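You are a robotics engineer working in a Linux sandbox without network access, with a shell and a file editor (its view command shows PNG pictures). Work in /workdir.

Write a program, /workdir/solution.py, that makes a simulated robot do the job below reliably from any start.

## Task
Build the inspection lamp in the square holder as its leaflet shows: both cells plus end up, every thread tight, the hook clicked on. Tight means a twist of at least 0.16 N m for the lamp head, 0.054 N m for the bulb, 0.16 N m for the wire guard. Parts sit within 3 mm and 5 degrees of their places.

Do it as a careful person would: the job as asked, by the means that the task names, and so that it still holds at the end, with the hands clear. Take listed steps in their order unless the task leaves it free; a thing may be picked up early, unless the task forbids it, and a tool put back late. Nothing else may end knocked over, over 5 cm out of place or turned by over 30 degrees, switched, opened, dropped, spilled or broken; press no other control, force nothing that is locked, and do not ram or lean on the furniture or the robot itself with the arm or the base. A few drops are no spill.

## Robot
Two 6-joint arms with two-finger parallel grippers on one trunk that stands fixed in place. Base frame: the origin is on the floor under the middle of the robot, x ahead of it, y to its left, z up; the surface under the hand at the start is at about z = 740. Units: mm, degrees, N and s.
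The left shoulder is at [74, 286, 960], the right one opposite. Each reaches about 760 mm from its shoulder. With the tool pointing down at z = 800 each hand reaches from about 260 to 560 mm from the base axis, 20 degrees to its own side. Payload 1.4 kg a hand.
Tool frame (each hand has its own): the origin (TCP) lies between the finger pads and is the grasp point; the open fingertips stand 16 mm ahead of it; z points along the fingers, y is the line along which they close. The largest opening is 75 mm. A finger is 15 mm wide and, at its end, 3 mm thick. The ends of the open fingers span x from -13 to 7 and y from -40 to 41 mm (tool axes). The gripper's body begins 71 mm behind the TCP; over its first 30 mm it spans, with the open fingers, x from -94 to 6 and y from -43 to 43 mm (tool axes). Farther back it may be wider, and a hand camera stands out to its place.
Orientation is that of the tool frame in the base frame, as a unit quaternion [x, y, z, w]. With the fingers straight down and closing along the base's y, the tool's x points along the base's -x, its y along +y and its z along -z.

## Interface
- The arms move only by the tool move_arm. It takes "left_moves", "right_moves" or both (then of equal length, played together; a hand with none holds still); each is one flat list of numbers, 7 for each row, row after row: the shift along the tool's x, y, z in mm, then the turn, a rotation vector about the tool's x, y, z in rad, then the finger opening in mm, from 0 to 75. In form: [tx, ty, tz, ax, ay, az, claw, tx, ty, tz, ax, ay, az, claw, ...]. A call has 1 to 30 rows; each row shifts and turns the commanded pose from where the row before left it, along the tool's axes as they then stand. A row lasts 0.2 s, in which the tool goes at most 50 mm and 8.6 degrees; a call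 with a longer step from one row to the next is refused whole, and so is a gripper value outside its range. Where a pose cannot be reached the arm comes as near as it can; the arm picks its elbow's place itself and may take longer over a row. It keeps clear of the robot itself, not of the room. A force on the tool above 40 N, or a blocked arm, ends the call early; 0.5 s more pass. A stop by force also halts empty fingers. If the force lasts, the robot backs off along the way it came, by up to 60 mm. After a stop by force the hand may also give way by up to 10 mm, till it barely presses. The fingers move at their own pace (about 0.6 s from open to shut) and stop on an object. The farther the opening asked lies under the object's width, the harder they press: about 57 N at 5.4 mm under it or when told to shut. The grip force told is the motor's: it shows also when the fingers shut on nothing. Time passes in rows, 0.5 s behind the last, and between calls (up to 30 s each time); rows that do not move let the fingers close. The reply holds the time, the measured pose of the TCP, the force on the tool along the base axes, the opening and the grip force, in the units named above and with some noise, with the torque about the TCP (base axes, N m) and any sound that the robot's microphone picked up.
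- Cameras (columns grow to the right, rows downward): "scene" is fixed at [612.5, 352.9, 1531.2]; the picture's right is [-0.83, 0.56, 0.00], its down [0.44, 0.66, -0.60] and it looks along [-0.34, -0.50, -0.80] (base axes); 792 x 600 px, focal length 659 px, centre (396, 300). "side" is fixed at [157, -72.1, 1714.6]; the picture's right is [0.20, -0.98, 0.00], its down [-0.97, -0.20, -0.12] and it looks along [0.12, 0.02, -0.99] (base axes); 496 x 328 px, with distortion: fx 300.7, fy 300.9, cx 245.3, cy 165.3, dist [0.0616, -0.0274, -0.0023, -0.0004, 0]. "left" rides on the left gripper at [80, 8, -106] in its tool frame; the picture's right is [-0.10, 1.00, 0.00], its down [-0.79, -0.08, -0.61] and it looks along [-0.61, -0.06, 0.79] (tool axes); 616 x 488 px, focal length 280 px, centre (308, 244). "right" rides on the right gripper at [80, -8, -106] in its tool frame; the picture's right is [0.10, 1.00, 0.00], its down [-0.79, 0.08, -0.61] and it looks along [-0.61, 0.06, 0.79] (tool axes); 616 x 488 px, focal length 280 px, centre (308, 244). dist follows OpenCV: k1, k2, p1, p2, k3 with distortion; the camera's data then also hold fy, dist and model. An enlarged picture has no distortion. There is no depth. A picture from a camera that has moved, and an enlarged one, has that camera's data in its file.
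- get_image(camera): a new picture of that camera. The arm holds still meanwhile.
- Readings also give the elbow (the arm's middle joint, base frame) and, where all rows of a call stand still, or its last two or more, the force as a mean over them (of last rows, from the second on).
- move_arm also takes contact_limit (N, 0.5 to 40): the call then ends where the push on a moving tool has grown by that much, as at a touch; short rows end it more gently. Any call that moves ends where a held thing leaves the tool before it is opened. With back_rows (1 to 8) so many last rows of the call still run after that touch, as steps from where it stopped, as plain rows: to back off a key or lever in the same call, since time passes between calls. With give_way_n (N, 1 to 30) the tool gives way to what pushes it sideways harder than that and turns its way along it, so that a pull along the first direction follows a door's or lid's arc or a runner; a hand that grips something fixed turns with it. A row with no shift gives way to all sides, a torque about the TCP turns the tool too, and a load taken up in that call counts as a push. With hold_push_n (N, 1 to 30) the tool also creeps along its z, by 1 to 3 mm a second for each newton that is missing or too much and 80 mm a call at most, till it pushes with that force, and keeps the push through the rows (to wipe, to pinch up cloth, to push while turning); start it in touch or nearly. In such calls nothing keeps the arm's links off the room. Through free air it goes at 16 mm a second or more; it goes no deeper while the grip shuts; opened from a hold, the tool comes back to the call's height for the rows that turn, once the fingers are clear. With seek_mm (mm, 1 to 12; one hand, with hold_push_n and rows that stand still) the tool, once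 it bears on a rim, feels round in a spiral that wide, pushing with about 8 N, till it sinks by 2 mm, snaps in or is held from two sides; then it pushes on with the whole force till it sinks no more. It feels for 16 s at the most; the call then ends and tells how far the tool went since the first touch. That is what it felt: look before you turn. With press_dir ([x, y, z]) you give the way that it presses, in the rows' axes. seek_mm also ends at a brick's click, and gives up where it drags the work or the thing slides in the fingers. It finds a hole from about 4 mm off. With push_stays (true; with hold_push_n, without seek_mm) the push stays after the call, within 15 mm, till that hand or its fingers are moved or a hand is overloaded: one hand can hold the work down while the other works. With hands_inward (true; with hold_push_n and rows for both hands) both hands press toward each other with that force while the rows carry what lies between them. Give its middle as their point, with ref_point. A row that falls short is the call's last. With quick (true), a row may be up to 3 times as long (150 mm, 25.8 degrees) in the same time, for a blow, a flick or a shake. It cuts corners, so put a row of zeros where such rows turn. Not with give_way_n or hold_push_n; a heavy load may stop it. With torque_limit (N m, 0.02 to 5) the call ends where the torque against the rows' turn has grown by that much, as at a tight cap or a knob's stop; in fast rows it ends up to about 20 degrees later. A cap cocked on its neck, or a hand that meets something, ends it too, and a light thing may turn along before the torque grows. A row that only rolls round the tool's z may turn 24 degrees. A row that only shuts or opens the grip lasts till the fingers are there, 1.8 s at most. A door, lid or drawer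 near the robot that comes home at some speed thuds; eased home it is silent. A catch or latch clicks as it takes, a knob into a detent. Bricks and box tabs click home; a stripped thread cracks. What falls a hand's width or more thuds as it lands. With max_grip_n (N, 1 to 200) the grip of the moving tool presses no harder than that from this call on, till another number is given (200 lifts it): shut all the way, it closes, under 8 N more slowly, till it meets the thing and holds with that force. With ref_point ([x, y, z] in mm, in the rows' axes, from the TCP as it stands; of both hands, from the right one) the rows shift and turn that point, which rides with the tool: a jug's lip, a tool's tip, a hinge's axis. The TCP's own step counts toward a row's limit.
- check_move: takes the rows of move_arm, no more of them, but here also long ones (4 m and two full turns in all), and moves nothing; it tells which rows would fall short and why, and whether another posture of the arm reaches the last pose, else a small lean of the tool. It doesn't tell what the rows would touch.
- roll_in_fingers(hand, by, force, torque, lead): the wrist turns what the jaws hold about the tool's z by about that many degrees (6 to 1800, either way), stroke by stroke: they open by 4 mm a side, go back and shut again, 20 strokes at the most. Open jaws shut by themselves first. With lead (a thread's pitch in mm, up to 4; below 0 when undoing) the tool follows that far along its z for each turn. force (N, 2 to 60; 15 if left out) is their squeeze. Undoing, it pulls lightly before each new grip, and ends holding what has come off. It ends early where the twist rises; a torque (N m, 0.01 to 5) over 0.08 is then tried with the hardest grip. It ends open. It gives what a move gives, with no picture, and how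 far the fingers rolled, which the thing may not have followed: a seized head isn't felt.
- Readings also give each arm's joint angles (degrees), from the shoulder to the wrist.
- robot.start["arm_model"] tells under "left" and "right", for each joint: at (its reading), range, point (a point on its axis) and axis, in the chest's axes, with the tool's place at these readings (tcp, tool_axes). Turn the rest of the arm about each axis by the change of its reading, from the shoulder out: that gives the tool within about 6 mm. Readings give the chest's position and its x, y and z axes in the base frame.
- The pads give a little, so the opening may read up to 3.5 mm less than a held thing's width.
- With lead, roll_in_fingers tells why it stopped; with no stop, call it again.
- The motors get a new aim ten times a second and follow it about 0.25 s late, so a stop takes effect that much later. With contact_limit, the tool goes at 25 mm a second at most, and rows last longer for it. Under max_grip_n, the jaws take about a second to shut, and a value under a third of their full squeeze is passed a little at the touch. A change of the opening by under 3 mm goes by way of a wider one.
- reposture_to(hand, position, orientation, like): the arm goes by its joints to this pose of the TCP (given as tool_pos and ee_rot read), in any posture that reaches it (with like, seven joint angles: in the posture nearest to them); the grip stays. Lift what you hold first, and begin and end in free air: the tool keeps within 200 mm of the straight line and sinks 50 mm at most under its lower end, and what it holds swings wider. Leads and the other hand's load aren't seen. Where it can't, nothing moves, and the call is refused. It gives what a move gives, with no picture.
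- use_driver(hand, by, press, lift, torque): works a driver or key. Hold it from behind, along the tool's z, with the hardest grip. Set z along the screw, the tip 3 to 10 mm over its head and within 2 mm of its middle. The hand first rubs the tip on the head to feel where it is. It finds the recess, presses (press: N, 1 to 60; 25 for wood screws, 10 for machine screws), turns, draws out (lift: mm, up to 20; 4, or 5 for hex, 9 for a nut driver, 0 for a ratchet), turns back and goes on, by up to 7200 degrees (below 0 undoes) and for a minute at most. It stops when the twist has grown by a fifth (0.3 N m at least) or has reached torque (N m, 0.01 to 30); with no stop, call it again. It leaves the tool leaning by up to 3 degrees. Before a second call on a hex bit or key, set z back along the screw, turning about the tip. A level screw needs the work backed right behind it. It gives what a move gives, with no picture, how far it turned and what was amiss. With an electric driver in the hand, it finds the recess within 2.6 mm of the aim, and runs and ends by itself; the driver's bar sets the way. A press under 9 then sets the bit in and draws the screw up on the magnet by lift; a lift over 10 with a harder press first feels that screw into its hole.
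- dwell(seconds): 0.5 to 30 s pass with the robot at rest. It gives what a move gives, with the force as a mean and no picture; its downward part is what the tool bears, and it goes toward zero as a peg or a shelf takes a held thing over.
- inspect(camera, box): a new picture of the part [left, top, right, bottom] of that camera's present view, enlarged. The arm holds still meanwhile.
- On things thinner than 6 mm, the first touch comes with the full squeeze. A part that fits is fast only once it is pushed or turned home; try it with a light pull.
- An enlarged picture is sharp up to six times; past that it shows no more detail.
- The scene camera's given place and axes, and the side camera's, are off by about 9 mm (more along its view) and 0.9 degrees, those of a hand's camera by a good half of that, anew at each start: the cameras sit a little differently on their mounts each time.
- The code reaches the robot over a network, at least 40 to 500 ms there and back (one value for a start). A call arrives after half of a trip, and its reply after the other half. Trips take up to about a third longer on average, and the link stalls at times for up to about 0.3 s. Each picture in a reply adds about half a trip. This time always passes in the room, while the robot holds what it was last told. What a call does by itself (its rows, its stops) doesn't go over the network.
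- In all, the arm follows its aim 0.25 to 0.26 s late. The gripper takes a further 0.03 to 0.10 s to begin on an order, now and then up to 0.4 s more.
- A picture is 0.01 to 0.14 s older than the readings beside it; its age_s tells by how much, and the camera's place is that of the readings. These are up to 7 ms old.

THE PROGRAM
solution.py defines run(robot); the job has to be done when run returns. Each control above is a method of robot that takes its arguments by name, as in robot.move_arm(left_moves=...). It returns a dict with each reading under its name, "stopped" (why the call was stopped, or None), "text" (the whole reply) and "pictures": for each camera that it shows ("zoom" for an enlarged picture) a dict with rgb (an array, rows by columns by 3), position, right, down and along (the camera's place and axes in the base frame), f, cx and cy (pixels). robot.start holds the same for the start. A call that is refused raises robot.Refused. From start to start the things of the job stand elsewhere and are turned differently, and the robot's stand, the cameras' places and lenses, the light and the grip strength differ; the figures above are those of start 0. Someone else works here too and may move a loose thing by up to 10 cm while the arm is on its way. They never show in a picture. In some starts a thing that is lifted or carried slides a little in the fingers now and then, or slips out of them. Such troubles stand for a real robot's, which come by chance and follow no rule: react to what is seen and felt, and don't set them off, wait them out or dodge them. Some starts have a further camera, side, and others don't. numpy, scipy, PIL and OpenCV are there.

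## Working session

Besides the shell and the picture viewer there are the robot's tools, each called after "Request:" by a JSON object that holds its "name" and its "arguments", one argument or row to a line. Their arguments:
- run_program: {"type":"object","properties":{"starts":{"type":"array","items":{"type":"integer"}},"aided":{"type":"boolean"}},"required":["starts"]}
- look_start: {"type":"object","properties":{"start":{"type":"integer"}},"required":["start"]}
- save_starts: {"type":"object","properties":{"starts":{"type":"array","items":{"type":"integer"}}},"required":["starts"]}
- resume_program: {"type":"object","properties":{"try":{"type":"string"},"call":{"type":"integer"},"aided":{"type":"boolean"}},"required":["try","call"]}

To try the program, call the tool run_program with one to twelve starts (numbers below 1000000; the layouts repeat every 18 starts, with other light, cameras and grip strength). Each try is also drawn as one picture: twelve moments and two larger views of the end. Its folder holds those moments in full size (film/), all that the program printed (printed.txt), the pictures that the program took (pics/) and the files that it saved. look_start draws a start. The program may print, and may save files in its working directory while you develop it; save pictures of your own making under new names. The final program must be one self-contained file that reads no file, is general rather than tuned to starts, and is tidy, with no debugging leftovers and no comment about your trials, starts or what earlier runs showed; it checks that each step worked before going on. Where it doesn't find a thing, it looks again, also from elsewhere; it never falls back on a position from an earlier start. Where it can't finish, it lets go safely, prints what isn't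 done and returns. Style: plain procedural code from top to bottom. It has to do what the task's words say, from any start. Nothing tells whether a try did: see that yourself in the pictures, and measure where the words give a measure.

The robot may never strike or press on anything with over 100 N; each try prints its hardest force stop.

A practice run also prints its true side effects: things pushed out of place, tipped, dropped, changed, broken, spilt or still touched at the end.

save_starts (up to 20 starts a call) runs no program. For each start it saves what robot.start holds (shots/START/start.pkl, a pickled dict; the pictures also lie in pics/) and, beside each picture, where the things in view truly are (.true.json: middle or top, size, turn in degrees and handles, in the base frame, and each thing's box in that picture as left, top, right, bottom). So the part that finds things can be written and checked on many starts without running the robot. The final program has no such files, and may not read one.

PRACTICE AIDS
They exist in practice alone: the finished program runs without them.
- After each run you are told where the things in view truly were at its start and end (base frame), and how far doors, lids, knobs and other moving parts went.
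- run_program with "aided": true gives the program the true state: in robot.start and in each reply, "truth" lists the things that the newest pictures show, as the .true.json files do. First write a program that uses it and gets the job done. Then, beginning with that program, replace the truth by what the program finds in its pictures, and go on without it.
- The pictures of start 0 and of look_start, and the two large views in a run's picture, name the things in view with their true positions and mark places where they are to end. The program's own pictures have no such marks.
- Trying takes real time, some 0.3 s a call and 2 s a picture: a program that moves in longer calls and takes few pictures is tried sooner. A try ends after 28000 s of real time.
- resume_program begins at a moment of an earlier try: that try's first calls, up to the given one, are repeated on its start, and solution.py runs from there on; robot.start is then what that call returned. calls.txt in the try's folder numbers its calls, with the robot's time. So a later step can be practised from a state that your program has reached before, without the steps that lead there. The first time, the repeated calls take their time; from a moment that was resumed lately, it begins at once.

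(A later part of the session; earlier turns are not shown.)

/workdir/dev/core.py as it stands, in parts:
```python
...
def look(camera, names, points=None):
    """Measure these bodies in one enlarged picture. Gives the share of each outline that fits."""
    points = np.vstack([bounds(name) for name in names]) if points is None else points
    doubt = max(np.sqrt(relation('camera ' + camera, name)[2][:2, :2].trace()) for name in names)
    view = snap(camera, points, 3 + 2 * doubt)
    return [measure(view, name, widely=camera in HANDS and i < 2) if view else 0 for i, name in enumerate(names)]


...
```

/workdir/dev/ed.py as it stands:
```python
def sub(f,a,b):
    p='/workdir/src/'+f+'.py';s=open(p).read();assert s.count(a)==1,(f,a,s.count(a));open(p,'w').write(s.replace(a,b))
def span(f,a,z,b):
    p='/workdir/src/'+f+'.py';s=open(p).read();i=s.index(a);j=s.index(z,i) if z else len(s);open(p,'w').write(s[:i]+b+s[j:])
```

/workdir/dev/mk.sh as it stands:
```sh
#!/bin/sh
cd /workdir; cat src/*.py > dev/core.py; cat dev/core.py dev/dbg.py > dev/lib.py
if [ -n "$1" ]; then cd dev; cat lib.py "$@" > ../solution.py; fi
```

```bash
cd /workdir; cat src/g_plan.py src/h_move.py src/i_find.py
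```

```text
# ---------------------------------------------------------------- planning

# How high over its foot the fingertips take a part, its width there, and the squeeze.
GRIP = dict(handle=(70, 36.8, 25), cell=(35, 26.1, 20), head=(4, 51.4, 25), reflector=(6, 32.3, 12),
            bulb=(30, 24.9, 12), globe=(28, 38.4, 14), guard=(2.5, 55, 25), hook=(3, 23.6, 40))
# The corners of a fingertip and the middle of the pads, in the tool's frame.
TIPS, PAD = np.array([(7, 0, 16), (-3.6, 0, 16)]), np.array([-1.0, 0.0, 7.0])
# The front and the top of the robot's shelf, and how far from it the robot itself keeps the gripper's body.
SHELF, SHELF_MARGIN = (152, 890), 21
# The things that one cylinder fits badly, as several: their place along the thing's y, radius and height.
BULK = dict(holder=[(0, 34, 29), (-24, 37, 5), (24, 37, 5)], handle=[(0, 26, 27), (0, 19, 109)])
SWINGS = np.arange(-130, 131, 10) * DEG


def opening_for(name):
    return min(75, GRIP[kind_of(name)][1] + 24)


def grip_pose(name, foot, heading, tilt):
    """The tool's pose for holding a part whose foot is at this place."""
    axes, along = leaning(heading, tilt), pose_of(name)[:3, 2] if lies(name) else UP
    return frame(foot + along * (GRIP[kind_of(name)][0] + ((PAD - TIPS) @ axes[2]).max()) - axes @ PAD, axes)


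def backed(T, distance):
    return T @ frame(-distance * UP)


def held_by(hand):
    return next((name for name in things() if BODY[name]['parent'] == hand), None)


def hand_balls(opening, load=None):
    """Balls that cover the hand and its load, in the tool's frame: x, y, z and radius."""
    finger = [(4, 1.5, 13, 3), (-6, 1.5, 13, 3), (1, 3, -6, 6), (-18, 3, -6, 6), (-3, 7, -30, 10), (-33, 7, -30, 10),
              (-7, 14, -58, 14), (-40, 14, -58, 14), (-75, 14, -62, 14)]
    balls = [(x, side * (y + opening / 2), z, r) for x, y, z, r in finger for side in (-1, 1)]
    balls += [(x, y, -78, 18) for x in (-10, -42, -74) for y in (-27, 0, 27)]
    balls += [(-44, 0, -120, 32), (-44, 0, -178, 62), (15, 0, -122, 14), (45, 0, -122, 14), (88, 0, -121, 27)]
    if load:
        radius, height = SIZE[kind_of(load)]
        ring = [(x, y, z) for x, y in arc(0, 0, radius - 3, radius - 3, 0, 315, 8) for z in (3, height / 2)]
        balls += [(*point, 4) for point in carry(BODY[load]['pose'], ring)]
    return np.array(balls)


def obstacles(skip=()):
    """The things that stand about, and last the robot's trunk, as cylinders: x, y, radius and top."""
    rows = []
    for name in things():
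        if BODY[name]['parent'] not in HANDS and name not in skip:
            for aside, radius, height in BULK.get(name, [(0, *SIZE[kind_of(name)])]):
                for part in (0, .5, 1) if lies(name) else (1,):
                    x, y, top = carry(pose_of(name), (0, aside, part * height))
                    rows.append((x, y, radius, top + radius * lies(name)))
    return np.array(rows + [(0, 0, 100, 2000)])


def gap(out, above):
    return np.where((out > 0) & (above > 0), np.hypot(out, above), np.maximum(out, above))


def clearance(poses, forearm, balls, cylinders, shelf):
    """The least distance of the hand and forearm from these cylinders, the shelf and the table."""
    centres = np.concatenate([poses[..., :3, :3] @ balls[:, :3].T + poses[..., :3, 3:], forearm], -1)
    (x, y, z), radii = np.moveaxis(centres, -2, 0), np.r_[balls[:, 3], 48, 42]
    out = np.hypot(x[..., None] - cylinders[:, 0], y[..., None] - cylinders[:, 1]) - cylinders[:, 2]
    gaps = np.minimum(gap(out, z[..., None] - cylinders[:, 3]).min(-1), gap(x - shelf, z - SHELF[1]))
    return (np.minimum(gaps, z - TABLE + 25 * (radii < 7)) - radii).min(-1)


def room(hand, poses, balls, cylinders):
    """For each pose, the least distance from everything and the joints' least reserve in degrees."""
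    q, found = postures(hand, poses)
    joints, read = chain(hand, q)[1], q - BODY[hand]['pose'][:6]
    reserve = np.minimum(read - ARM[hand]['range'][:, 0], ARM[hand]['range'][:, 1] - read).min(-1) / DEG
    forearm = np.stack([joints[..., 3, :], .3 * joints[..., 2, :] + .7 * joints[..., 3, :]], -1)
    body, as_read = balls[(balls[:, 0] < 0) & (balls[:, 2] < -50)], chain(hand, read)[0]
    free = np.minimum(clearance(poses, forearm, balls, cylinders, SHELF[0]),
                      clearance(as_read, forearm, body, cylinders[-1:], SHELF[0] + SHELF_MARGIN))
    return free, np.where(found, np.minimum(reserve, read[..., 2] / DEG - 15), -99)


def outward(hand, place):
    out = place - ARM[hand]['points'][0]
    return np.arctan2(out[1], out[0])


def ease(hand, poses, opening, skip=()):
    """A mark for each row of poses: under 0 where it cannot be done, 1 where there is room to spare."""
    free, reserve = room(hand, np.array(poses), hand_balls(opening), obstacles(skip))
    return np.minimum(np.minimum((free - 3) / 20, (reserve - 2) / 8), 1).min(-1)


def route(hand, goal, opening):
    """Poses along a short way to the goal that keeps clear of everything, or None."""
    start = aimed(hand)
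    balls, cylinders = hand_balls(opening, held_by(hand)), obstacles()
    stops = [start, goal]
    for T in (start, goal):
        stops += [raised(T, up) for up in (30, 70, 120, 180)]
        stops += [raised(backed(T, back), up) for back, up in ((50, 0), (100, 0), (100, 60))]
        stops += [frame((ahead, 0, up)) @ T for ahead, up in ((40, 40), (80, 90))]
    facing = heading_of(goal)
    for bearing in np.arange(-30, 80, 20) * DEG * np.sign(-ARM[hand]['points'][0, 1]):
        for out, height in ((290, 960), (380, 900), (380, 1020), (460, 930), (460, 1010)):
            place = ARM[hand]['points'][0] * (1, 1, 0) + spin(bearing) @ (out, 0, height)
            stops += [frame(place, spin(bearing - facing) @ goal[:3, :3]), frame(place, leaning(bearing, 20 * DEG))]
    free, reserve = room(hand, np.array(stops), balls, cylinders)
    least_free, least_reserve = min(8, free[:2].min() - 2), min(2, reserve[:2].min() - 1)
    cost = np.array([[np.linalg.norm((A - B)[:3] * (60, 60, 60, 1)) + 10 for A in stops] for B in stops])
    cost[:, (free < least_free) | (reserve < least_reserve)] = np.inf
    legs = {}
    while reserve[1] > 0:
        length, before = dijkstra(cost, indices=0, return_predecessors=True)
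        if np.isinf(length[1]):
            break
        way = [1]
        while way[0]:
            way.insert(0, before[way[0]])
        untried = [leg for leg in zip(way, way[1:]) if leg not in legs]
        if not untried:
            return np.concatenate([legs[leg] for leg in zip(way, way[1:])])
        for i, j in untried:
            legs[i, j] = between(stops[i], stops[j], 20)
            leg_free, leg_reserve = room(hand, legs[i, j], balls, cylinders)
            if leg_reserve.min() < least_reserve:
                legs[i, j], cost[i, j] = swept(hand, stops[i], stops[j]), 1.5 * cost[i, j]
                leg_free, leg_reserve = room(hand, legs[i, j], balls, cylinders)
            blocked = leg_free.min() < least_free or leg_reserve.min() < least_reserve
            cost[i, j] += np.inf if blocked else 4 * np.maximum(0, 35 - leg_free).sum()
    return None


def ease_of_holds(hand, name, holds, rise, skip=()):
    """The mark of each tool pose for taking or leaving a part."""
    ways = [[T, backed(T, 30), backed(T, 60), raised(T, rise)] for T in holds]
    return ease(hand, ways, opening_for(name), [name, *skip])


def swing_range(marks, middle):
    """The first and last of the headings that can be swung through from one of them."""
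    blocked = np.flatnonzero(np.r_[True, (marks < .3) | (np.abs(SWINGS) > 61 * DEG), True]) - 1
    return min(blocked[blocked <= middle].max() + 1, middle), max(blocked[blocked >= middle].min() - 1, middle)


def plan_transfer(name, foot, rise, built=()):
    """The hand, tilt and headings that best take a part from where it is to a place on the lamp or the table."""
    source, options = pose_of(name), []
    turn, screwed = np.arctan2(source[1, 0], source[0, 0]), built and name in THREAD
    for hand in HANDS:
        picks, puts = outward(hand, source[:3, 3]) + SWINGS, outward(hand, foot) + SWINGS
        for tilt in np.arange(35 if name == 'guard' else 10 if built else -30, 51, 5) * DEG:
            takes = [grip_pose(name, source[:3, 3], heading, tilt) for heading in picks]
            gives = [grip_pose(name, foot, heading, tilt) for heading in puts]
            take = ease_of_holds(hand, name, takes, *((12, built) if name in built else (35,)))
            give = ease_of_holds(hand, name, gives, rise, built)
            if name == 'hook':
                take = np.minimum(take, 2 * np.abs(np.cos(picks - turn)) - .6)
            mark = np.minimum.outer(take, give)
            if name in built:
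                mark[~np.eye(len(SWINGS), dtype=bool)] = -1
            elif name == 'handle' and built:
                amiss = (turn + puts - picks[:, None] - heading_of(pose_of('holder')) + 45 * DEG) % (90 * DEG)
                mark[np.abs(amiss - 45 * DEG) > 5.01 * DEG] = -1
            merit = mark + .1 * (take[:, None] + give) - .1 * SWINGS[:, None] ** 2 - .2 * SWINGS ** 2
            i, j = np.unravel_index(np.where(mark > 0, merit, -9).argmax(), mark.shape)
            first, last = swing_range(ease_of_holds(hand, name, gives, 12, built), j) if screwed else (j, j)
            if mark[i, j] > (.25 if built else 0) and last - first >= (4 if screwed else 0):
                bonus = .06 * (last - first) - abs(tilt / DEG - 25) / 200 + .12 * (hand == STATE['busy'])
                plan = dict(hand=hand, tilt=tilt, pick=picks[i], put=puts[j], swing=(puts[last], puts[first]))
                options.append((merit[i, j] + bonus - .3 * STATE['failed'].count((name, hand, tilt)), plan, takes[i]))
    options.sort(key=lambda option: -option[0])
    return next((plan for _, plan, hold in options
                 if route(plan['hand'], backed(hold, 60), opening_for(name)) is not None), None)


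def plan_righting(name):
    """A grip on a toppled part, as far from the side of its top as can be, so that it can be stood up."""
    x, y = pose_of(name)[:2, 2]
    for tilt in np.arange(45, -31, -5) * DEG:
        plans = [dict(hand=hand, pick=np.arctan2(-way * y, -way * x), tilt=way * tilt)
                 for hand in HANDS for way in (1, -1) if (name, hand, way * tilt) not in STATE['failed']]
        holds = [grip_pose(name, place_of(name), plan['pick'], plan['tilt']) for plan in plans]
        marks = np.array([ease_of_holds(plan['hand'], name, [hold], 35)[0] for plan, hold in zip(plans, holds)])
        for k in np.argsort(-marks):
            if marks[k] > .1 and route(plans[k]['hand'], backed(holds[k], 60), opening_for(name)) is not None:
                return plans[k]
    return None


def free_spots():
    """Places on the mat round the holder, the roomiest first."""
    spots = place_of('holder') + [(x, y, 0) for x in range(-150, 91, 30) for y in range(-180, 181, 30)]
    cylinders = obstacles()
    space = (np.linalg.norm(spots[:, None, :2] - cylinders[:, :2], axis=2) - cylinders[:, 2]).min(1)
    merit = np.minimum(space, 80) - np.abs(spots[:, 0] - 420) / 8
    return [spots[i] for i in np.argsort(-merit) if space[i] > 40 and spots[i, 0] > 290][:15]


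# ---------------------------------------------------------------- moving and looking

FRICTION = np.array([.17, .4, -.35, .37, .25, .2]) * DEG


def play(hand, poses, opening=None, shake=0, **options):
    """Run the tool through these true poses. Shaking the joints keeps their friction from holding them back."""
    arm = ARM[hand]
    openings = np.broadcast_to(arm['told'] if opening is None else opening, len(poses))
    q = postures(hand, np.array(poses))[0] - BODY[hand]['pose'].reshape(2, 6).sum(0)
    aims = chain(hand, q + np.outer(shake * (-1) ** np.arange(len(q)), FRICTION))[0]
    for first in range(0, len(aims), 30):
        rows, before = [], arm['aim']
        for aim, arm['told'] in zip(aims[first:first + 30], openings[first:]):
            rows += [*step_of(inverse(arm['aim']) @ aim).round(6).tolist(), float(arm['told'])]
            arm['aim'] = aim
        try:
            reply = STATE['robot'].move_arm(**{hand + '_moves': rows}, **options)
        except STATE['robot'].Refused as refusal:
            arm['aim'] = before
            raise Trouble(f'a move was refused: {refusal}')
        note_readings(reply)
        if reply['stopped'] or 'out of reach' in reply['text']:
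            arm['aim'] = arm['read']
            if 'torque grew' in (reply['stopped'] or ''):
                break
            raise Trouble(f"the {hand} arm stopped: {reply['stopped'] or 'out of reach'}")
    return reply


def aimed(hand):
    """The true pose that the hand was last sent to."""
    return chain(hand, postures(hand, ARM[hand]['aim'])[0] + BODY[hand]['pose'].reshape(2, 6).sum(0))[0]


def glide(hand, goal, opening=None, stride=8, **options):
    return play(hand, between(aimed(hand), goal, stride), opening, **options)


def settle(hand, goal):
    """Go the last bit to a goal in free air, and learn how far the arm rests from its aim."""
    arm, way = ARM[hand], list(between(aimed(hand), goal, 5, 2 * DEG))
    way += [goal] * max(6, 12 - len(way))
    play(hand, way, shake=np.minimum(np.arange(len(way))[::-1] * .22, 2.4))
    arm['aim'] = arm['aim'] @ motion(.7 * step_of(inverse(arm['aim']) @ arm['read']))


def travel(hand, goal, opening=None):
    way = route(hand, goal, max(opening or 0, ARM[hand]['opening']))
    if way is None:
        raise Trouble(f'there is no clear way for the {hand} hand')
    play(hand, [*way, goal], opening)


def back_off(hand, up=0):
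    """Draw the open hand back along its fingers, and then up, as far as the arm can follow."""
    back = backed(aimed(hand), 60)
    way = np.r_[between(aimed(hand), back, 8), between(back, raised(back, up), 15)]
    free, reserve = room(hand, way, hand_balls(75), obstacles()[-1:])
    way = way[np.cumprod((free > min(0, free[0] - 1)) & (reserve > min(0, reserve[0] - 1))) > 0]
    if len(way):
        play(hand, way)


def park(hand):
    side = np.sign(ARM[hand]['points'][0, 1])
    travel(hand, frame((290, side * 450, 980), leaning(side * 30 * DEG, 10 * DEG)), 75)


def take_turn(hand):
    """Make way for a hand, or with None for the scene camera."""
    if STATE['busy'] not in (None, hand):
        park(STATE['busy'])
    STATE['busy'] = hand


def grip(hand, opening, force=200):
    return play(hand, [aimed(hand)], opening, max_grip_n=force)


def snap(camera, points=None, margin=0):
    """A picture of a camera's whole view, or enlarged to these points; None if they lie outside it."""
    robot, lens = STATE['robot'], STATE['lens'][camera]
    if points is None:
        return view_of(camera, robot.get_image(camera=camera)['pictures'][camera])
    seen = carry(inverse(pose_of('camera ' + camera)), points)
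    uv = project(lens, seen)
    pad = margin * lens['f'] / max(seen[:, 2].mean(), 50)
    low, high = np.maximum(uv.min(0) - pad, 0), np.minimum(uv.max(0) + pad, lens['size'])
    if (high - low < 8).any():
        return None
    half = lens['size'] / 2 * np.clip(((high - low) / lens['size']).max(), 1 / 6, 1)
    middle = np.clip((low + high) / 2, half, lens['size'] - half)
    box = np.r_[middle - half, middle + half].round().astype(int).tolist()
    return view_of(camera, robot.inspect(camera=camera, box=box)['pictures']['zoom'])


def bounds(name, low=0, high=999):
    """Points round a body, or round its stretch between two heights."""
    radius, height = SIZE[kind_of(name)]
    return carry(pose_of(name), [(x, y, z) for x, y in arc(0, 0, radius, radius, 0, 315, 8)
                                 for z in (max(low, 0), min(high, height))])


def look(camera, names, points=None):
    """Measure these bodies in one enlarged picture. Gives the share of each outline that fits."""
    points = np.vstack([bounds(name) for name in names]) if points is None else points
    doubt = max(np.sqrt(relation('camera ' + camera, name)[2][:2, :2].trace()) for name in names)
    view = snap(camera, points, 3 + 2 * doubt)
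    return [measure(view, name, widely=camera in HANDS and i < 2) if view else 0 for i, name in enumerate(names)]


# ---------------------------------------------------------------- finding the things

# Where a hand looks over the table from: x, y toward its own side, z, heading toward its own side, tilt.
NEAR, FAR = (300, 140, 970, 0, 8), (440, 110, 950, -10, 22)
ACROSS, ASIDE, HIGH = (310, 170, 990, -85, 12), (450, 270, 980, -70, 15), (320, 60, 1030, 20, 15)
VIEWPOINTS = [('scene', None), ('left', NEAR), ('left', FAR), ('right', NEAR), ('right', FAR), ('right', ACROSS),
              ('right', ASIDE), ('right', HIGH), ('left', ACROSS), ('left', ASIDE), ('left', HIGH)]
SEARCH_ORDER = ['holder', 'handle', 'head', 'stand', 'guard', 'cell 1', 'cell 2', 'hook', 'globe', 'bulb', 'reflector']


def go_to_viewpoint(camera, lookout):
    take_turn(camera if lookout else None)
    if not lookout:
        return True
    (x, y, z, heading, tilt), side = lookout, np.sign(ARM[camera]['points'][0, 1])
    for up in (0, 50):
        goal = frame((x, side * y, z + up), leaning(side * heading * DEG, tilt * DEG))
        if ease(camera, [goal], 75) > .3 and route(camera, goal, 75) is not None:
            travel(camera, goal, 75)
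            return True
    return False


def seen_at(camera, name, parent, pose, doubt):
    """Whether a thing is about here. If it is, it is entered."""
    add_body(name, parent, pose, doubt)
    view = snap(camera, bounds(name), 20)
    if view is None or measure(view, name, .6, camera in HANDS and parent != 'table') < .6:
        del BODY[name]
    return name in BODY


def scan(camera, names, toppled):
    """Search the patches that a camera sees for these things, and look closer at each find."""
    corners = np.array([(x, y, z) for x in (-PATCH, PATCH) for y in (-PATCH, PATCH) for z in (0, 60)])
    scans = [(view, middle) for middle in PATCHES if (view := snap(camera, middle + corners))]
    for name in names:
        # From above a cell may pass for the bulb, so the bulb waits till both cells are known.
        for lying in {False, toppled and name in ORDER}:
            if scans and name not in BODY and (name != 'bulb' or {'cell 1', 'cell 2'} <= BODY.keys()):
                search(scans, name, lying)
                if name in BODY and look(camera, [name])[0] < (.3 if name == 'globe' else .5):
                    del BODY[name]
    missing = [name for name in names if name not in BODY and name != 'stand']
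    if len(missing) == 1 and missing[0] in ORDER and lamp() == ['holder']:
        name, socket = missing[0], raised(BODY['holder']['pose'], 4.7)
        if seen_at(camera, name, 'table', socket, doubts(6, .3, 1, 0)) and apart(name, 'holder') > 16:
            del BODY[name]


def survey(names, at_least, toppled=False):
    """Look from one viewpoint after another till these things are found. Toppled ones are looked for in a second
    round, or if asked for in the first."""
    for count, (camera, lookout) in enumerate(VIEWPOINTS * 2):
        if count >= at_least and set(names) - BODY.keys() <= {'stand'}:
            break
        if go_to_viewpoint(camera, lookout):
            view = snap(camera)
            for name in sorted(things(), key=lambda name: list(LOOKS).index(kind_of(name))):
                measure(view, name, .5)
            if set(names) - BODY.keys():
                scan(camera, names, toppled or count >= len(VIEWPOINTS))
    missing = set(names) - BODY.keys() - {'stand'}
    if missing:
        raise Trouble('not found: ' + ', '.join(sorted(missing)))
```

```bash
cd /workdir; cat src/j_steps.py
```

```text
# ---------------------------------------------------------------- the steps

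def joint(base, clear, narrows, low, inside, seat):
    """What a part goes onto and, over that one's foot, heights of the part's foot: where it clears all, where it
    meets narrow places, to where it is lowered, under which it has got in, and where it ends."""
    return dict(base=base, clear=clear, narrows=narrows, low=low, inside=inside, seat=seat)


FIT = {'handle': joint('holder', 28.7, (28.7, 23), 1, 8, 5),
       'cell 1': joint('handle', 108.6, (108.6,), 77, 86, 8),
       'cell 2': joint('handle', 108.6, (108.6,), 77, 86, 58),
       'head': joint('handle', 108.6, (108.6,), 102.5, 107, 100.2),
       'reflector': joint('head', 35.6, (35.6,), 27, 32, 22),
       'bulb': joint('head', 37.7, (35.6,), 28, 33, 22.6),
       'globe': joint('head', 74, (37.9, 28.6), 19.5, 25.5, 22),
       'guard': joint('head', 92, (28.6,), 23, 27.9, 22),
       'hook': joint('guard', 86.8, (86.8,), 79, 83.5, 79.6)}
ORDER = list(FIT)
# For each thread, the squeeze and the twist in N m at which a stroke stops.
THREAD = dict(head=(20, .25), bulb=(14, .09), guard=(35, .25))


def lamp():
    """The holder and what is built on it."""
    return [name for name in things() if name == 'holder' or BODY[name]['parent'] in SHAPE]


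def offset(name):
    """How far a part is from the axis of what it goes onto, and how high over that one's foot."""
    x, y, z = relation(FIT[name]['base'], name)[0][:3, 3]
    return np.hypot(x, y), z


def upright_on(name, base, height):
    """A part's pose in the middle of another, turned as it is now."""
    return frame(UP * height, spin(step_of(relation(base, name)[0])[5]))


def rocked(tilt):
    """The lamp has been touched and may stand otherwise in its holder."""
    if 'handle' in lamp():
        pose = frame(UP * FIT['handle']['seat'], spin(squared(heading_of(BODY['handle']['pose']))))
        add_body('handle', 'holder', pose, doubts(.5, .2, tilt, 1.2))


def squared(angle):
    return np.round(angle / (90 * DEG)) * 90 * DEG


def look_at_joint(hand, name):
    """Measure a part and what it goes onto. With the head on, only the handle's foot tells how high it is."""
    base, mouth = FIT[name]['base'], FIT[name]['narrows'][0]
    if name == 'head' and name in lamp():
        return look(hand, [name, 'holder', base])[:2]
    below = [base] + (['handle'] if base == 'head' else [])
    return look(hand, [name] + below, np.r_[bounds(name), bounds(base, mouth - 36)])[:2]


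def holding(hand, name):
    return ARM[hand]['told'] == 0 and abs(ARM[hand]['opening'] - GRIP[kind_of(name)][1]) < 6


def close_on(hand, name, squeeze):
    grip(hand, 0, squeeze)
    if not holding(hand, name):
        raise Trouble(f'the fingers missed the {name}')
    hand_over(name, hand, doubts(1.5, 1, 2, yaw_doubt(name, 3)))


def let_go(hand, name, base, height, doubt):
    """Open the fingers. If something keeps them from opening, they do not stay braced against it."""
    grip(hand, opening_for(name))
    if ARM[hand]['opening'] < opening_for(name) - 5:
        grip(hand, max(ARM[hand]['opening'] - 3, 0))
    add_body(name, base, upright_on(name, base, height), doubt)
    rocked(.15)


def take_hold(name, plan):
    """Steer the open hand onto a part by sight, and grip it."""
    hand, heading, tilt = plan['hand'], plan['pick'], plan['tilt']
    take_turn(hand)
    travel(hand, backed(grip_pose(name, place_of(name), heading, tilt), 60), opening_for(name))
    for short in (9, 0, 0, 0):
        if look(hand, [name])[0] < .45:
            raise Trouble(f'the {name} is not where it was')
        goal = grip_pose(name, place_of(name) + UP * short, heading, tilt)
        if not short and np.linalg.norm(place_of(hand) - goal[:3, 3]) < 1.8:
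            break
        settle(hand, goal)
    close_on(hand, name, GRIP[kind_of(name)][2])


def pick_up(name, plan):
    take_hold(name, plan)
    glide(plan['hand'], raised(aimed(plan['hand']), 35))
    if look(plan['hand'], [name])[0] < .4:
        raise Trouble(f'the {name} is not seen in the hand')


def over(name, base, height, heading):
    """The tool's pose that has its load upright on the axis of the base, at this height."""
    B, tool = pose_of(base) @ frame(UP * height), inverse(BODY[name]['pose'])
    yaw = heading - heading_of(B @ tool)
    return B @ frame(axes=spin(squared(yaw) if base == 'holder' else yaw)) @ tool


def jiggle(hand, goal, radius):
    """Lower the load with a small circling and shaking, so that it finds its way in."""
    drop = aimed(hand)[2, 3] - goal[2, 3]
    way = between(raised(goal, drop), goal, max(.35, drop / 28))
    fade = np.minimum(1, np.arange(len(way))[::-1] / 4)
    way[:, :2, 3] += radius * fade[:, None] * np.array([spin(k * 50 * DEG)[:2, 0] for k in range(len(way))])
    play(hand, way, shake=1.8 * fade)


def over_spot(name, height, heading, lean):
    """The tool's pose that has its load over the spot, leaning toward the heading."""
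    pivot = frame(place_of('spot'), spin(heading))
    tipped = pivot @ frame(UP * (height + GRIP[kind_of(name)][1] / 2 * abs(np.sin(lean))), pitch(lean))
    return tipped @ inverse(pivot) @ over(name, 'spot', 0, heading)


def choose_spot(place):
    add_body('spot', 'table', frame((*place[:2], 0)), np.zeros(6))


def find_spot(hand, name):
    """Choose a free spot for the held part, and the heading and lean with which it is left there. It stands if the
    hand can lean enough; else it is laid down with its top toward the robot, which gives a better grip next time."""
    for lean in np.array([0, -8, 8, -16, 16, -90, 90]) * DEG:
        options = []
        for rank, place in enumerate(free_spots()):
            choose_spot(place)
            headings = outward(hand, place) + SWINGS
            marks = ease_of_holds(hand, name, [over_spot(name, 0, heading, lean) for heading in headings], 35)
            merit = marks - .05 * rank - (2 * np.sin(lean) * np.cos(headings) if abs(lean) > 1 else .1 * SWINGS ** 2)
            best = np.where(marks > .4, merit, -99).argmax()
            if marks[best] > .4:
                options.append((merit[best], headings[best], place))
        for _, heading, place in sorted(options, key=lambda option: -option[0]):
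            choose_spot(place)
            if route(hand, over_spot(name, 30, heading, lean), ARM[hand]['opening']) is not None:
                return heading, lean
    raise Trouble(f'there is no room to put the {name} down')


def set_down(hand, name):
    """Stand the held part on a free spot of the mat."""
    heading, lean = find_spot(hand, name)
    travel(hand, over_spot(name, 30, heading, lean))
    slid(name, 1.5, 2)
    look(hand, [name] + [other for other in things() if 0 < np.linalg.norm(place_of(other) - place_of(name)) < 130])
    settle(hand, over_spot(name, 10, heading, lean))
    jiggle(hand, over_spot(name, -3, heading, lean), 0)
    if lies(name):
        grip(hand, opening_for(name))
        hand_over(name, 'table', doubts(5, 2, 3, yaw_doubt(name, 12)))
    else:
        let_go(hand, name, 'spot', 0, doubts(2, .1, .1, yaw_doubt(name, 3)))
        hand_over(name, 'table', np.zeros(6))
    back_off(hand)
    if look(hand, [name])[0] < .4:
        raise Trouble(f'the {name} is not where it was put')


def move_aside(name):
    """Stand a part where it is not in the way and is easier to get at. Tells whether that could be done."""
    transfers = (plan_transfer(name, spot, 35) for spot in free_spots()[:4])
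    plan = plan_righting(name) if lies(name) else next(filter(None, transfers), None)
    if plan:
        STATE['moving'] = name
        STATE['failed'].append((name, plan['hand'], plan['tilt']))
        pick_up(name, plan)
        set_down(plan['hand'], name)
        STATE['moving'] = None
    return plan is not None


def align(hand, name, height, heading, tolerance):
    """Steer the held part over its joint by sight."""
    for _ in range(5):
        settle(hand, over(name, FIT[name]['base'], height, heading))
        slid(name, .1, .1)
        if min(look_at_joint(hand, name)) < .4:
            raise Trouble(f'the {name} is not seen over its place')
        if offset(name)[0] < tolerance:
            return


def bring(name, plan):
    """Carry the held part to just over the lamp."""
    hand, heading, base, clear = plan['hand'], plan['put'], FIT[name]['base'], FIT[name]['clear']
    travel(hand, over(name, base, clear + 22, heading))
    slid(name, 1.5, 2)
    look_at_joint(hand, name)
    align(hand, name, clear + 10, heading, 2 if clear > FIT[name]['narrows'][0] + 5 else 9)


def lead_in(hand, name, level, heading, attempt):
    """How far from its joint's axis a part is aimed. Pressed on an edge, the soft arm strays the way that its fingers
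    lean, so a part that is aimed short slides into the opening. The globe has to go over the loose reflector."""
    short, middle = (0, .8, -.8, 1.6)[attempt % 4], np.zeros(3)
    if name == 'globe':
        short += 1.6
        if level == FIT[name]['narrows'][0]:
            loosen('reflector', doubts(.6, 0, .3, 0))
            look(hand, ['reflector'], np.r_[bounds('reflector'), bounds('head')])
            short, middle = short + .6, (place_of('reflector') - place_of('head')) * (1, 1, 0)
    return frame(middle - short * spin(heading)[:, 0])


def work_in(name, plan):
    """Get the held part past its narrow places: line it up, lower it lightly, look, and if it is caught begin anew."""
    hand, heading, spec = plan['hand'], plan['put'], FIT[name]
    for attempt in range(14):
        ahead = [level for level in spec['narrows'] if level < offset(name)[1] + 3]
        if ahead and offset(name)[1] > spec['inside']:
            glide(hand, raised(aimed(hand), max(0, ahead[0] + 6 - aimed_height(hand, name))), stride=3)
            rocked(.3)
            align(hand, name, ahead[0] + 4, heading, 1)
        for level in ahead:
            aside = lead_in(hand, name, level, heading, attempt)
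            jiggle(hand, aside @ over(name, spec['base'], max(level - 5.5, spec['low']), heading),
                   min(.3 + .15 * attempt, 1.2))
            if offset(name)[1] > level - 2:
                break
        else:
            if aimed_height(hand, name) > spec['low'] + 1:
                jiggle(hand, over(name, spec['base'], spec['low'], heading), .3)
        rocked(1.2)
        slid(name, .5, 2)
        if look_at_joint(hand, name)[0] >= .4 and offset(name)[1] < spec['inside']:
            return
    raise Trouble(f'the {name} does not go in')


def aimed_height(hand, name):
    return offset(name)[1] + aimed(hand)[2, 3] - place_of(hand)[2]


def headings_between(first, last):
    return np.linspace(first, last, 2 + int(abs(last - first) / (8.3 * DEG)))[1:]


def screw(name, plan):
    """Turn the held part home, stroke by stroke, till two strokes in a row stop on the twist with the part down."""
    hand, tilt, (first, last) = plan['hand'], plan['tilt'], plan['swing']
    base, seat = FIT[name]['base'], FIT[name]['seat']
    (squeeze, twist), height, stops, slips = THREAD[name], offset(name)[1], 0, 0
    axis, start = frame(place_of(name)), aimed(hand)
    for _ in range(36):
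        turns = headings_between(0, last - heading_of(start))
        stopped = play(hand, [axis @ frame(axes=spin(turn)) @ inverse(axis) @ start for turn in turns],
                       torque_limit=twist)['stopped']
        let_go(hand, name, base, max(seat, height - .5), doubts(.1, .7, .15, yaw_doubt(name, 12)))
        if look_at_joint(hand, name)[0] < .4:
            raise Trouble(f'the {name} is not seen on its thread')
        height, stops = offset(name)[1], stops + 1 if stopped else 0
        if stops >= 2 and height < seat + 1.5:
            return
        slips += height < seat + .5 and not stopped
        axis, start = frame(place_of(name)), grip_pose(name, place_of(name) - UP * 2.5, first, tilt)
        play(hand, [grip_pose(name, place_of(name) + UP * 1.5, heading, tilt)
                    for heading in headings_between(heading_of(aimed(hand)), first)])
        close_on(hand, name, min(squeeze * 1.3 ** max(0, slips - 1), 2.2 * squeeze))
    raise Trouble(f'the {name} does not get tight')


def press_on(name, plan):
    """Push the held hook down by steps till it clicks, and keep the soft arm from straying meanwhile."""
    hand = plan['hand']
    rocked(.3)
    goal = over(name, FIT[name]['base'], FIT[name]['seat'], plan['put'])
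    for _ in range(9):
        if STATE['clicked']:
            break
        stray = place_of(hand) - goal[:3, 3]
        glide(hand, frame((*-.9 * stray[:2], -3)) @ aimed(hand), stride=1.5)
    glide(hand, goal, stride=3)
    if not STATE['clicked']:
        raise Trouble('the hook did not click')


def seated(name):
    T = relation(FIT[name]['base'], name)[0]
    return name in lamp() and T[2, 3] < FIT[name]['seat'] + 2.5 and T[2, 2] > np.cos(5 * DEG)


def check_seat(hand, name):
    """See that the part which was let go sits in its place. The first cell has to be out of sight."""
    base, seat = FIT[name]['base'], FIT[name]['seat']
    if name == 'cell 1':
        look(hand, [base])
        if seen_at(hand, name, base, frame(UP * FIT[name]['low']), doubts(.5, 5, 1, 0)):
            raise Trouble(f'the {name} sticks out of the handle')
        add_body(name, base, frame(UP * seat), doubts(.3, 1, .3, 0))
    elif look_at_joint(hand, name)[0] < .4 or not seated(name):
        raise Trouble(f'the {name} does not sit in its place')


def plan_for(name):
    """The plan for putting a part on the lamp, as things will stand once the parts before it are on."""
    if lies(name):
        return None
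    spec, present = FIT[name], dict(BODY)
    for earlier in set(ORDER[:ORDER.index(name)]) - set(lamp()):
        BODY[earlier] = dict(BODY[earlier], parent=FIT[earlier]['base'], pose=frame(UP * FIT[earlier]['seat']))
    end = offset(name)[1] if name in lamp() else spec['low'] if kind_of(name) == 'cell' else spec['seat']
    rise = 12 if name in lamp() else spec['clear'] + 22 - end
    plan = plan_transfer(name, carry(pose_of(spec['base']), UP * end), rise, lamp())
    BODY.update(present)
    return plan


def make_way_for(name):
    """Give the plan for a part, or None. If need be, move that part or its nearest neighbours aside first."""
    for _ in range(4):
        plan = plan_for(name)
        near = sorted((apart(name, other), other) for other in ORDER if other not in lamp())
        if plan or not any(move_aside(other) for distance, other in near if distance < 130):
            return plan
    return plan_for(name)


def add_part(name):
    """Put a part on the lamp and make it fast, from the table or from where it already is on the lamp."""
    if seated(name) and name not in THREAD and (name != 'hook' or STATE['clicked']):
        return
    if lamp() == ['holder']:
        for other in ORDER:
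            if apart(other, 'holder') < 30 and not move_aside(other):
                STATE['moving'] = other
                raise Trouble(f'the {other} cannot be taken out of the holder')
        for other in ORDER:
            make_way_for(other)
    plan = make_way_for(name)
    STATE['moving'] = name
    if plan is None:
        raise Trouble(f'the {name} cannot be brought to its place')
    STATE['failed'].append((name, plan['hand'], plan['tilt']))
    if name in lamp():
        take_hold(name, plan)
    else:
        pick_up(name, plan)
        STATE['clicked'] = False
        bring(name, plan)
    work_in(name, plan)
    if name in THREAD:
        screw(name, plan)
    else:
        if name == 'hook':
            press_on(name, plan)
        let_go(plan['hand'], name, FIT[name]['base'], FIT[name]['seat'], doubts(.5, 1.5, 2.5, yaw_doubt(name, 3)))
    back_off(plan['hand'])
    check_seat(plan['hand'], name)


def empty_hand(hand):
    """After a trouble: leave what the hand holds on the lamp if it is in, else on the mat, and draw back."""
    name = held_by(hand)
    if name:
        grip(hand, ARM[hand]['told'], GRIP[kind_of(name)][2])
        aside, height = offset(name) if FIT[name]['base'] in lamp() else (99, 0)
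        if aside < 15 and (height < FIT[name]['inside'] or not holding(hand, name)):
            let_go(hand, name, FIT[name]['base'], height, doubts(1, 3, 3, yaw_doubt(name, 12)))
        elif holding(hand, name):
            if aside < 15:
                glide(hand, raised(aimed(hand), max(0, FIT[name]['clear'] + 22 - height)), stride=4)
                rocked(.3)
            return set_down(hand, name)
        else:
            del BODY[name]
    grip(hand, max(ARM[hand]['told'], opening_for(name) if name else 50))
    back_off(hand, 70)


def find_again(name, toppled):
    """After a trouble: see whether a part is on the lamp, and else search the table for it."""
    if name in lamp():
        camera, spec, pose = STATE['busy'] or 'scene', FIT[name], BODY[name]['pose']
        del BODY[name]
        look(camera, [spec['base']])
        for height in (pose[2, 3], spec['seat'], spec['low'], *spec['narrows']):
            if seen_at(camera, name, spec['base'], frame(UP * height, pose[:3, :3]),
                       doubts(1.5, 2.5, 4, yaw_doubt(name, 20))):
                return
        if name == 'cell 1':
            # It is out of sight in the handle. If it is not, the other cell will sink out of sight too.
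            return add_body(name, spec['base'], frame(UP * spec['seat']), doubts(.3, 1, .3, 0))
    BODY.pop(name, None)
    survey([part for part in ORDER if part not in BODY], 1, toppled)


def build():
    for name in ORDER:
        STATE['moving'] = None
        for attempt in range(10):
            try:
                if attempt:
                    if STATE['busy']:
                        empty_hand(STATE['busy'])
                    find_again(STATE['moving'], attempt % 3 == 0)
                add_part(name)
                break
            except Trouble as trouble:
                print(f'{name}: {trouble}')
        else:
            raise Trouble('not done: ' + ', '.join(ORDER[ORDER.index(name):]))


def run(robot):
    begin(robot)
    try:
        for hand in HANDS:
            view = snap(hand, carry(pose_of(hand), [(7, -55, -30), (7, 55, -30), (7, 0, 16), (-30, 0, -20)]), 12)
            measure(view, 'fingers ' + hand)
            park(hand)
        survey(SEARCH_ORDER, 5)
        build()
        print('The lamp is built.')
    except Trouble as trouble:
        print(f'The lamp is not finished; {trouble}.')
    try:
        if STATE['busy'] and ARM[STATE['busy']]['told'] == 0:
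            empty_hand(STATE['busy'])
        take_turn(None)
    except Trouble as trouble:
        print(f'The hand is not parked: {trouble}.')
```

```bash
cd /workdir/dev; cat t43.py; echo ------; cat t44.py; echo -----; cat t45.py; echo ----; cat w.py; cat st.py
```

```text
from t40 import *
for run in sys.argv[1:]:
    g=globe_of(run);row=[]
    for n0,cam in groups(run)[:11]:
        sc=scans_at(run,n0)
        if not sc or 'globe' in BODY: continue
        search(sc,'globe',False)
        if 'globe' in BODY: row.append('%s%.0f'%(cam[0],np.linalg.norm((place_of('globe')-g)[:2])))
        else: row.append(cam[0]+'-')
    W(run[-3:]+' '+' '.join(row)+'; ');sys.stdout.flush()
------
from t40 import *
if sys.argv[1]=='a':
  for run,lo,g in(('../runs/031_start12',250,(326,73)),('../runs/030_start3',266,(574,143))):
    for n0,cam in [x for x in groups(run) if x[0]>=lo][:9]:
        sc=scans_at(run,n0)
        if not sc or 'globe' in BODY: continue
        search(sc,'globe',False);st='globe' in BODY
        if not st: search(sc,'globe',True)
        W(('%s%s%.0f '%(cam[0],'STAND' if st else '',np.linalg.norm(carry(pose_of('globe'),UP*34)[:2]-g))) if 'globe' in BODY else cam[0]+'- ');sys.stdout.flush()
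    W('\n')
else:
  for run in ('../runs/033_start119','../runs/025_start108','../runs/025_start102'):
    g=globe_of(run)
    for n0,cam in groups(run)[:9]:
        sc=scans_at(run,n0)
        if not sc or 'globe' in BODY: continue
        search(sc,'globe',False)
        if 'globe' in BODY: BODY['globe 2']=BODY.pop('globe');STATE['slots']['globe 2']=STATE['slots'].pop('globe')
        search(sc,'globe',True)
        W(('%s%s '%(cam[0],(carry(pose_of('globe'),UP*34)-g).round()[:2])) if 'globe' in BODY else cam[0]+'- ');sys.stdout.flush()
    W('\n')
-----
import lib
from lib import *
import glob,re
DEV['save']=0;DEV['verbose']=0
W=sys.stdout.write
ne=lib.nearest_edges;G=[1]
def ne2(*a):
    o,c=ne(*a);return o,np.minimum(1,c*G[0])
lib.nearest_edges=ne2
rows=[]
for f in sorted(glob.glob('../runs/03[34]*/log.txt')):
    L=open(f).read()
    for m in re.finditer(r">> pick_up \['globe'\].*?\[(\d+)\]    see (?:left|right) globe ([\d.]+)",L,re.S):
        v=load_view(f[:-7]+'s%04d.pkl'%int(m[1]));T,_,C=relation(v['camera'],'globe');oth=in_the_way(v['camera'],'globe');r=[]
        for g in (1,2,3):
            G[0]=g;x=fit(v,SHAPE['globe'],T,C*2,oth);r.append(x['share'] if x else 0)
        for g in (1,2,3):
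            G[0]=g;r.append(max((fit(v,SHAPE['globe'],T@frame(d),np.diag(doubts(3,.3,1,0)**2),oth) or dict(share=0))['share'] for d in((25,25,0),(-25,25,0),(25,-25,0),(-25,-25,0))))
        rows.append((f[17:20],float(m[2]),*r))
for r in sorted(rows,key=lambda r:r[1])[:14]: W(r[0]+' '+' '.join('%.2f'%x for x in r[1:])+'\n')
W(str(np.max([r[5:] for r in rows],0))+str(np.median([r[5:] for r in rows],0)))
----
import traceback
DEV['echo']=0
def rel(base,name):
    T,_,C=relation(base,name);R=T[:3,:3]
    return 'at %s tilt %s sd %s'%(T[:3,3].round(2),(R[:2,2]/DEG).round(1),np.sqrt((R@C[:3,:3]@R.T).diagonal()).round(2))
def tr(*n):
    try: return ' '.join('%s%s z%s t%s y%s'%(a,b[:2],c[0],d,e) for a,b,c,d,e in true_of(*n))
    except Exception: return ''
def _wrap(fn,after=None,before=None):
    f=globals()[fn]
    def g(*a,**k):
        if before: before(*a,**k)
        r=f(*a,**k)
        if after: after(r,*a,**k)
        return r
    globals()[fn]=g
def _plan(p): return None if p is None else '%s tilt %d pick %d put %d swing %d..%d'%(p['hand'],round(p['tilt']/DEG),p['pick']/DEG,p['put']/DEG,p['swing'][0]/DEG,p['swing'][1]/DEG)
_wrap('look_at_joint',lambda r,h,n:say('joint',h,n,np.round(r,2),rel(FIT[n]['base'],n),'|',tr(kind_of(n)) if n[:4]!='cell' else ''))
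_wrap('jiggle',lambda r,h,g,rad:say('jiggle r',rad,held_by(h),rel(FIT[held_by(h)]['base'],held_by(h))[:48] if FIT[held_by(h)]['base'] in BODY else '',DEV['last'].get(h+'_contact_force')))
_wrap('grip',lambda r,h,o,f=200:say('gripped',ARM[h]['opening'],r[h+'_gripper_force']) if not o else 0)
_wrap('plan_transfer',lambda r,n,f,*a:say('PLAN',n,place_of(n).round(),'->',f.round(),_plan(r),'cpu %d'%time.process_time()))
_wrap('search',lambda r,s,n,l:say('FOUND',n,'LYING'*l,s[0][0]['camera'],place_of(n).round(),'|',tr(kind_of(n))) if n in BODY else 0)
_wrap('seen_at',lambda r,c,n,*a:say('seen_at',n,r))
_wrap('go_to_viewpoint',lambda r,c,l:say('viewpoint',c,l,r,'t',DEV.get('t'),'cpu %d'%time.process_time()))
for _n in ('move_aside','set_down','empty_hand','find_again','screw','work_in','press_on','check_seat','bring','pick_up','park'):
    _wrap(_n,before=lambda *a,_n=_n:say('>>',_n,[x for x in a if isinstance(x,str)],'t',DEV.get('t')))
def _ck(n):
    DEV['k']=DEV.get('k',0)+1;say('PART',n,'t',DEV.get('t'));keep('%d'%DEV['calls'])
_wrap('add_part',lambda r,n:say('DONE',n),_ck)
_T=Trouble
class Trouble(_T):
    def __init__(s,m): _T.__init__(s,m);say('TROUBLE',m,'|',tr(*[k for k in SHAPE if k in m]))
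_run=run
def run(robot):
    try: _run(Spy(robot))
    except BaseException:
        print(traceback.format_exc());_print(traceback.format_exc()[-600:])
    L=open('log.txt').read().split('\n')
    _print('; '.join(l.split('TROUBLE')[1].split('|')[0].strip() for l in L if 'TROUBLE' in l)[:400],'||',[l for l in L if l.startswith('The ')],'t',DEV.get('t'))
_wrap('plan_righting',lambda r,n:say('RIGHT',n,place_of(n).round(),r and (r['hand'],round(r['pick']/DEG),round(r['tilt']/DEG))))
_wrap('find_spot',lambda r,h,n:say('SPOT',n,place_of('spot').round(),(np.array(r)/DEG).round()))
import sys,re,glob
for d in sorted(glob.glob('/workdir/runs/%s*'%sys.argv[1])):
    L=open(d+'/log.txt').read().split('\n');out=[];cur=None
    for l in L:
        m=re.search(r'PART (.*) t ([\d.]+)',l)
        if m: cur=dict(n=m.group(1),t=float(m.group(2)),j=0,s='',p='',g=0,z='');out.append(cur);mode=''
        if cur is None: continue
        if '>> ' in l: mode=l.split('>> ')[1].split()[0]
        if 'PLAN '+cur['n'] in l: cur['p']=''.join(re.findall(r'\] (l|r)\w+ tilt (-?\d+)',l)[0]) if 'tilt' in l else 'None'
        if mode=='work_in' and ' joint ' in l and prev_j: cur['j']+=1
        if ' jiggle ' in l: prev_j=True
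        elif ' joint ' in l or '>> ' in l: prev_j=False
        if mode=='screw':
            if 'torque grew' in l: cur['s']+='!'
            if ' joint ' in l: cur['s']+='.'
        if ' joint ' in l: cur['z']='%.1f'%float(re.search(r'at \[([^]]*)\]',l).group(1).split()[2])
        if 'TROUBLE' in l: cur['s']+='T'
    print(d.split('/')[-1],' | '.join('%s %s a%d %s %s'%(c['n'].replace('cell ','c')[:4],c['p'],c['j'],c['z'],re.sub(r'\.{4,}',lambda m:'(%d)'%len(m.group()),c['s'].replace('!.','!'))[:16]) for c in out))
```

```bash
cd /workdir/dev; export OMP_NUM_THREADS=1 OPENBLAS_NUM_THREADS=1; rm -rf src_bak3; cp -r ../src src_bak3; cat t40.py
cat > e90.py <<'EOF'
from ed import *
sub('j_steps',"79, 83.5, 79.6)}","79, 84.8, 79.6)}")
sub('j_steps',"if look(hand, [name])[0] < .45:","if look(hand, [name])[0] < .4:")
EOF
python3 e90.py; ./mk.sh; (time python3 t43.py ../runs/033_start119 ../runs/034_start125 ../runs/034_start144 ../runs/025_start108 ../runs/025_start102) 2>&1 | tail -5
```

```text
from lib import *
import glob,re
DEV['save']=0;DEV['verbose']=0
W=sys.stdout.write
def groups(run):
    """scan pictures of each viewpoint: (n, middle)"""
    L=open(run+'/log.txt').read().split('\n');out=[]
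    for l in L:
        if 'PART' in l: break
        m=re.match(r'\[(\d+)\] viewpoint (\w+).* True',l)
        if m: out.append((int(m[1]),m[2]))
    return out
def scans_at(run,n0):
    v=load_view(f'{run}/s{n0+1:04d}.pkl');cam=v['camera'][7:]
    fn=f'{run}/s{n0+2:04d}.pkl'
    if not os.path.exists(fn): return []
    load_view(fn);sc=[];n=n0+2
    corners = np.array([(x, y, z) for x in (-PATCH, PATCH) for y in (-PATCH, PATCH) for z in (0, 60)])
    d=pickle.load(open(f'{run}/s{n0+1:04d}.pkl','rb'));size=v['size'];lens=dict(f=v['f'],centre=v['centre'])
    for mid in PATCHES:
        seen=carry(inverse(pose_of('camera '+cam)),mid+corners);uv=project(lens,seen)
        low,high=np.maximum(uv.min(0),0),np.minimum(uv.max(0),size)
        if (high-low<8).any(): continue
        fn=f'{run}/s{n:04d}.pkl';n+=1
        if not os.path.exists(fn): return []
        d=pickle.load(open(fn,'rb'))
        if d['camera']!=cam: return []
        sc.append((view_of(cam,dict(rgb=cv2.imdecode(d['png'],1),f=d['f'],cx=d['centre'][0]+.5,cy=d['centre'][1]+.5)),mid))
    STATE['slots']={n:b['slot'] for n,b in BODY.items()}
    return sc
def globe_of(run):
    for fn in sorted(glob.glob(run+'/s00[0-6]*.pkl')):
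        t=[t for t in pickle.load(open(fn,'rb'))['truth'] or [] if t['name']=='lamp globe']
        if t: return np.array([*t[0]['centre'][:2],740.])
if __name__=='__main__':
  for run in sys.argv[1:]:
    g=globe_of(run);row=[]
    for n0,cam in groups(run)[:5]:
        sc=scans_at(run,n0)
        if not sc or 'globe' in BODY: continue
        eye=inverse(pose_of('camera '+cam));best=None
        for v,mid in sc:
            if np.abs(g-mid)[:2].max()>PATCH: continue
            T=eye@frame(g);sight=inverse(T)[:3,3]
            f=fit(v,SHAPE['globe'],T,np.diag(doubts(7,.3,.7,0)**2)+np.pad(np.outer(sight,sight),(0,3))/4400)
            if f and f['shown']>.9 and (best is None or f['share']>best[0]['share']): best=f,v
        if not best: row.append(f'{cam[0]} --');continue
        f,v=best;paints=paint_map(v);sh=[];col=[]
        r,gr,b=np.moveaxis(2*np.log(v['tone']),-1,0);colour=np.dstack([r-gr,b-gr,gr])
        for wanted,more in(('plain',0),('mat',9)):
            pr=[(x,y,z) for r,z in LOOKS['globe'][1:] for x,y in arc(0,0,r+more,r+more,0,315,8)]
            uv=project(v,carry(f['pose'],pr))[None]
            sh.append(sample((paints==list(PAINT).index(wanted)).astype(np.float32),uv).mean());col.append(np.median(sample(colour,uv)[0],0))
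        d=col[0]-col[1]
        row.append(f"{cam[0]} f{f['share']*100:.0f} p{sh[0]*100:.0f} m{sh[1]*100:.0f} d{d[0]*100:.0f},{d[1]*100:.0f}")
    W(run[-3:]+' '+' | '.join(row)+'\n');sys.stdout.flush()
119 s18 l10 l- r12 r11 r9 r9 l10 l8 s12 l11; 125 s6; 144 s8; 108 s8 l- l- r- r- r8 r8 l10 l10 l- s9; 102 s5 l- l3 r4 r5 r4 r3; 
real	0m29.241s
user	0m28.521s
sys	0m0.959s
```

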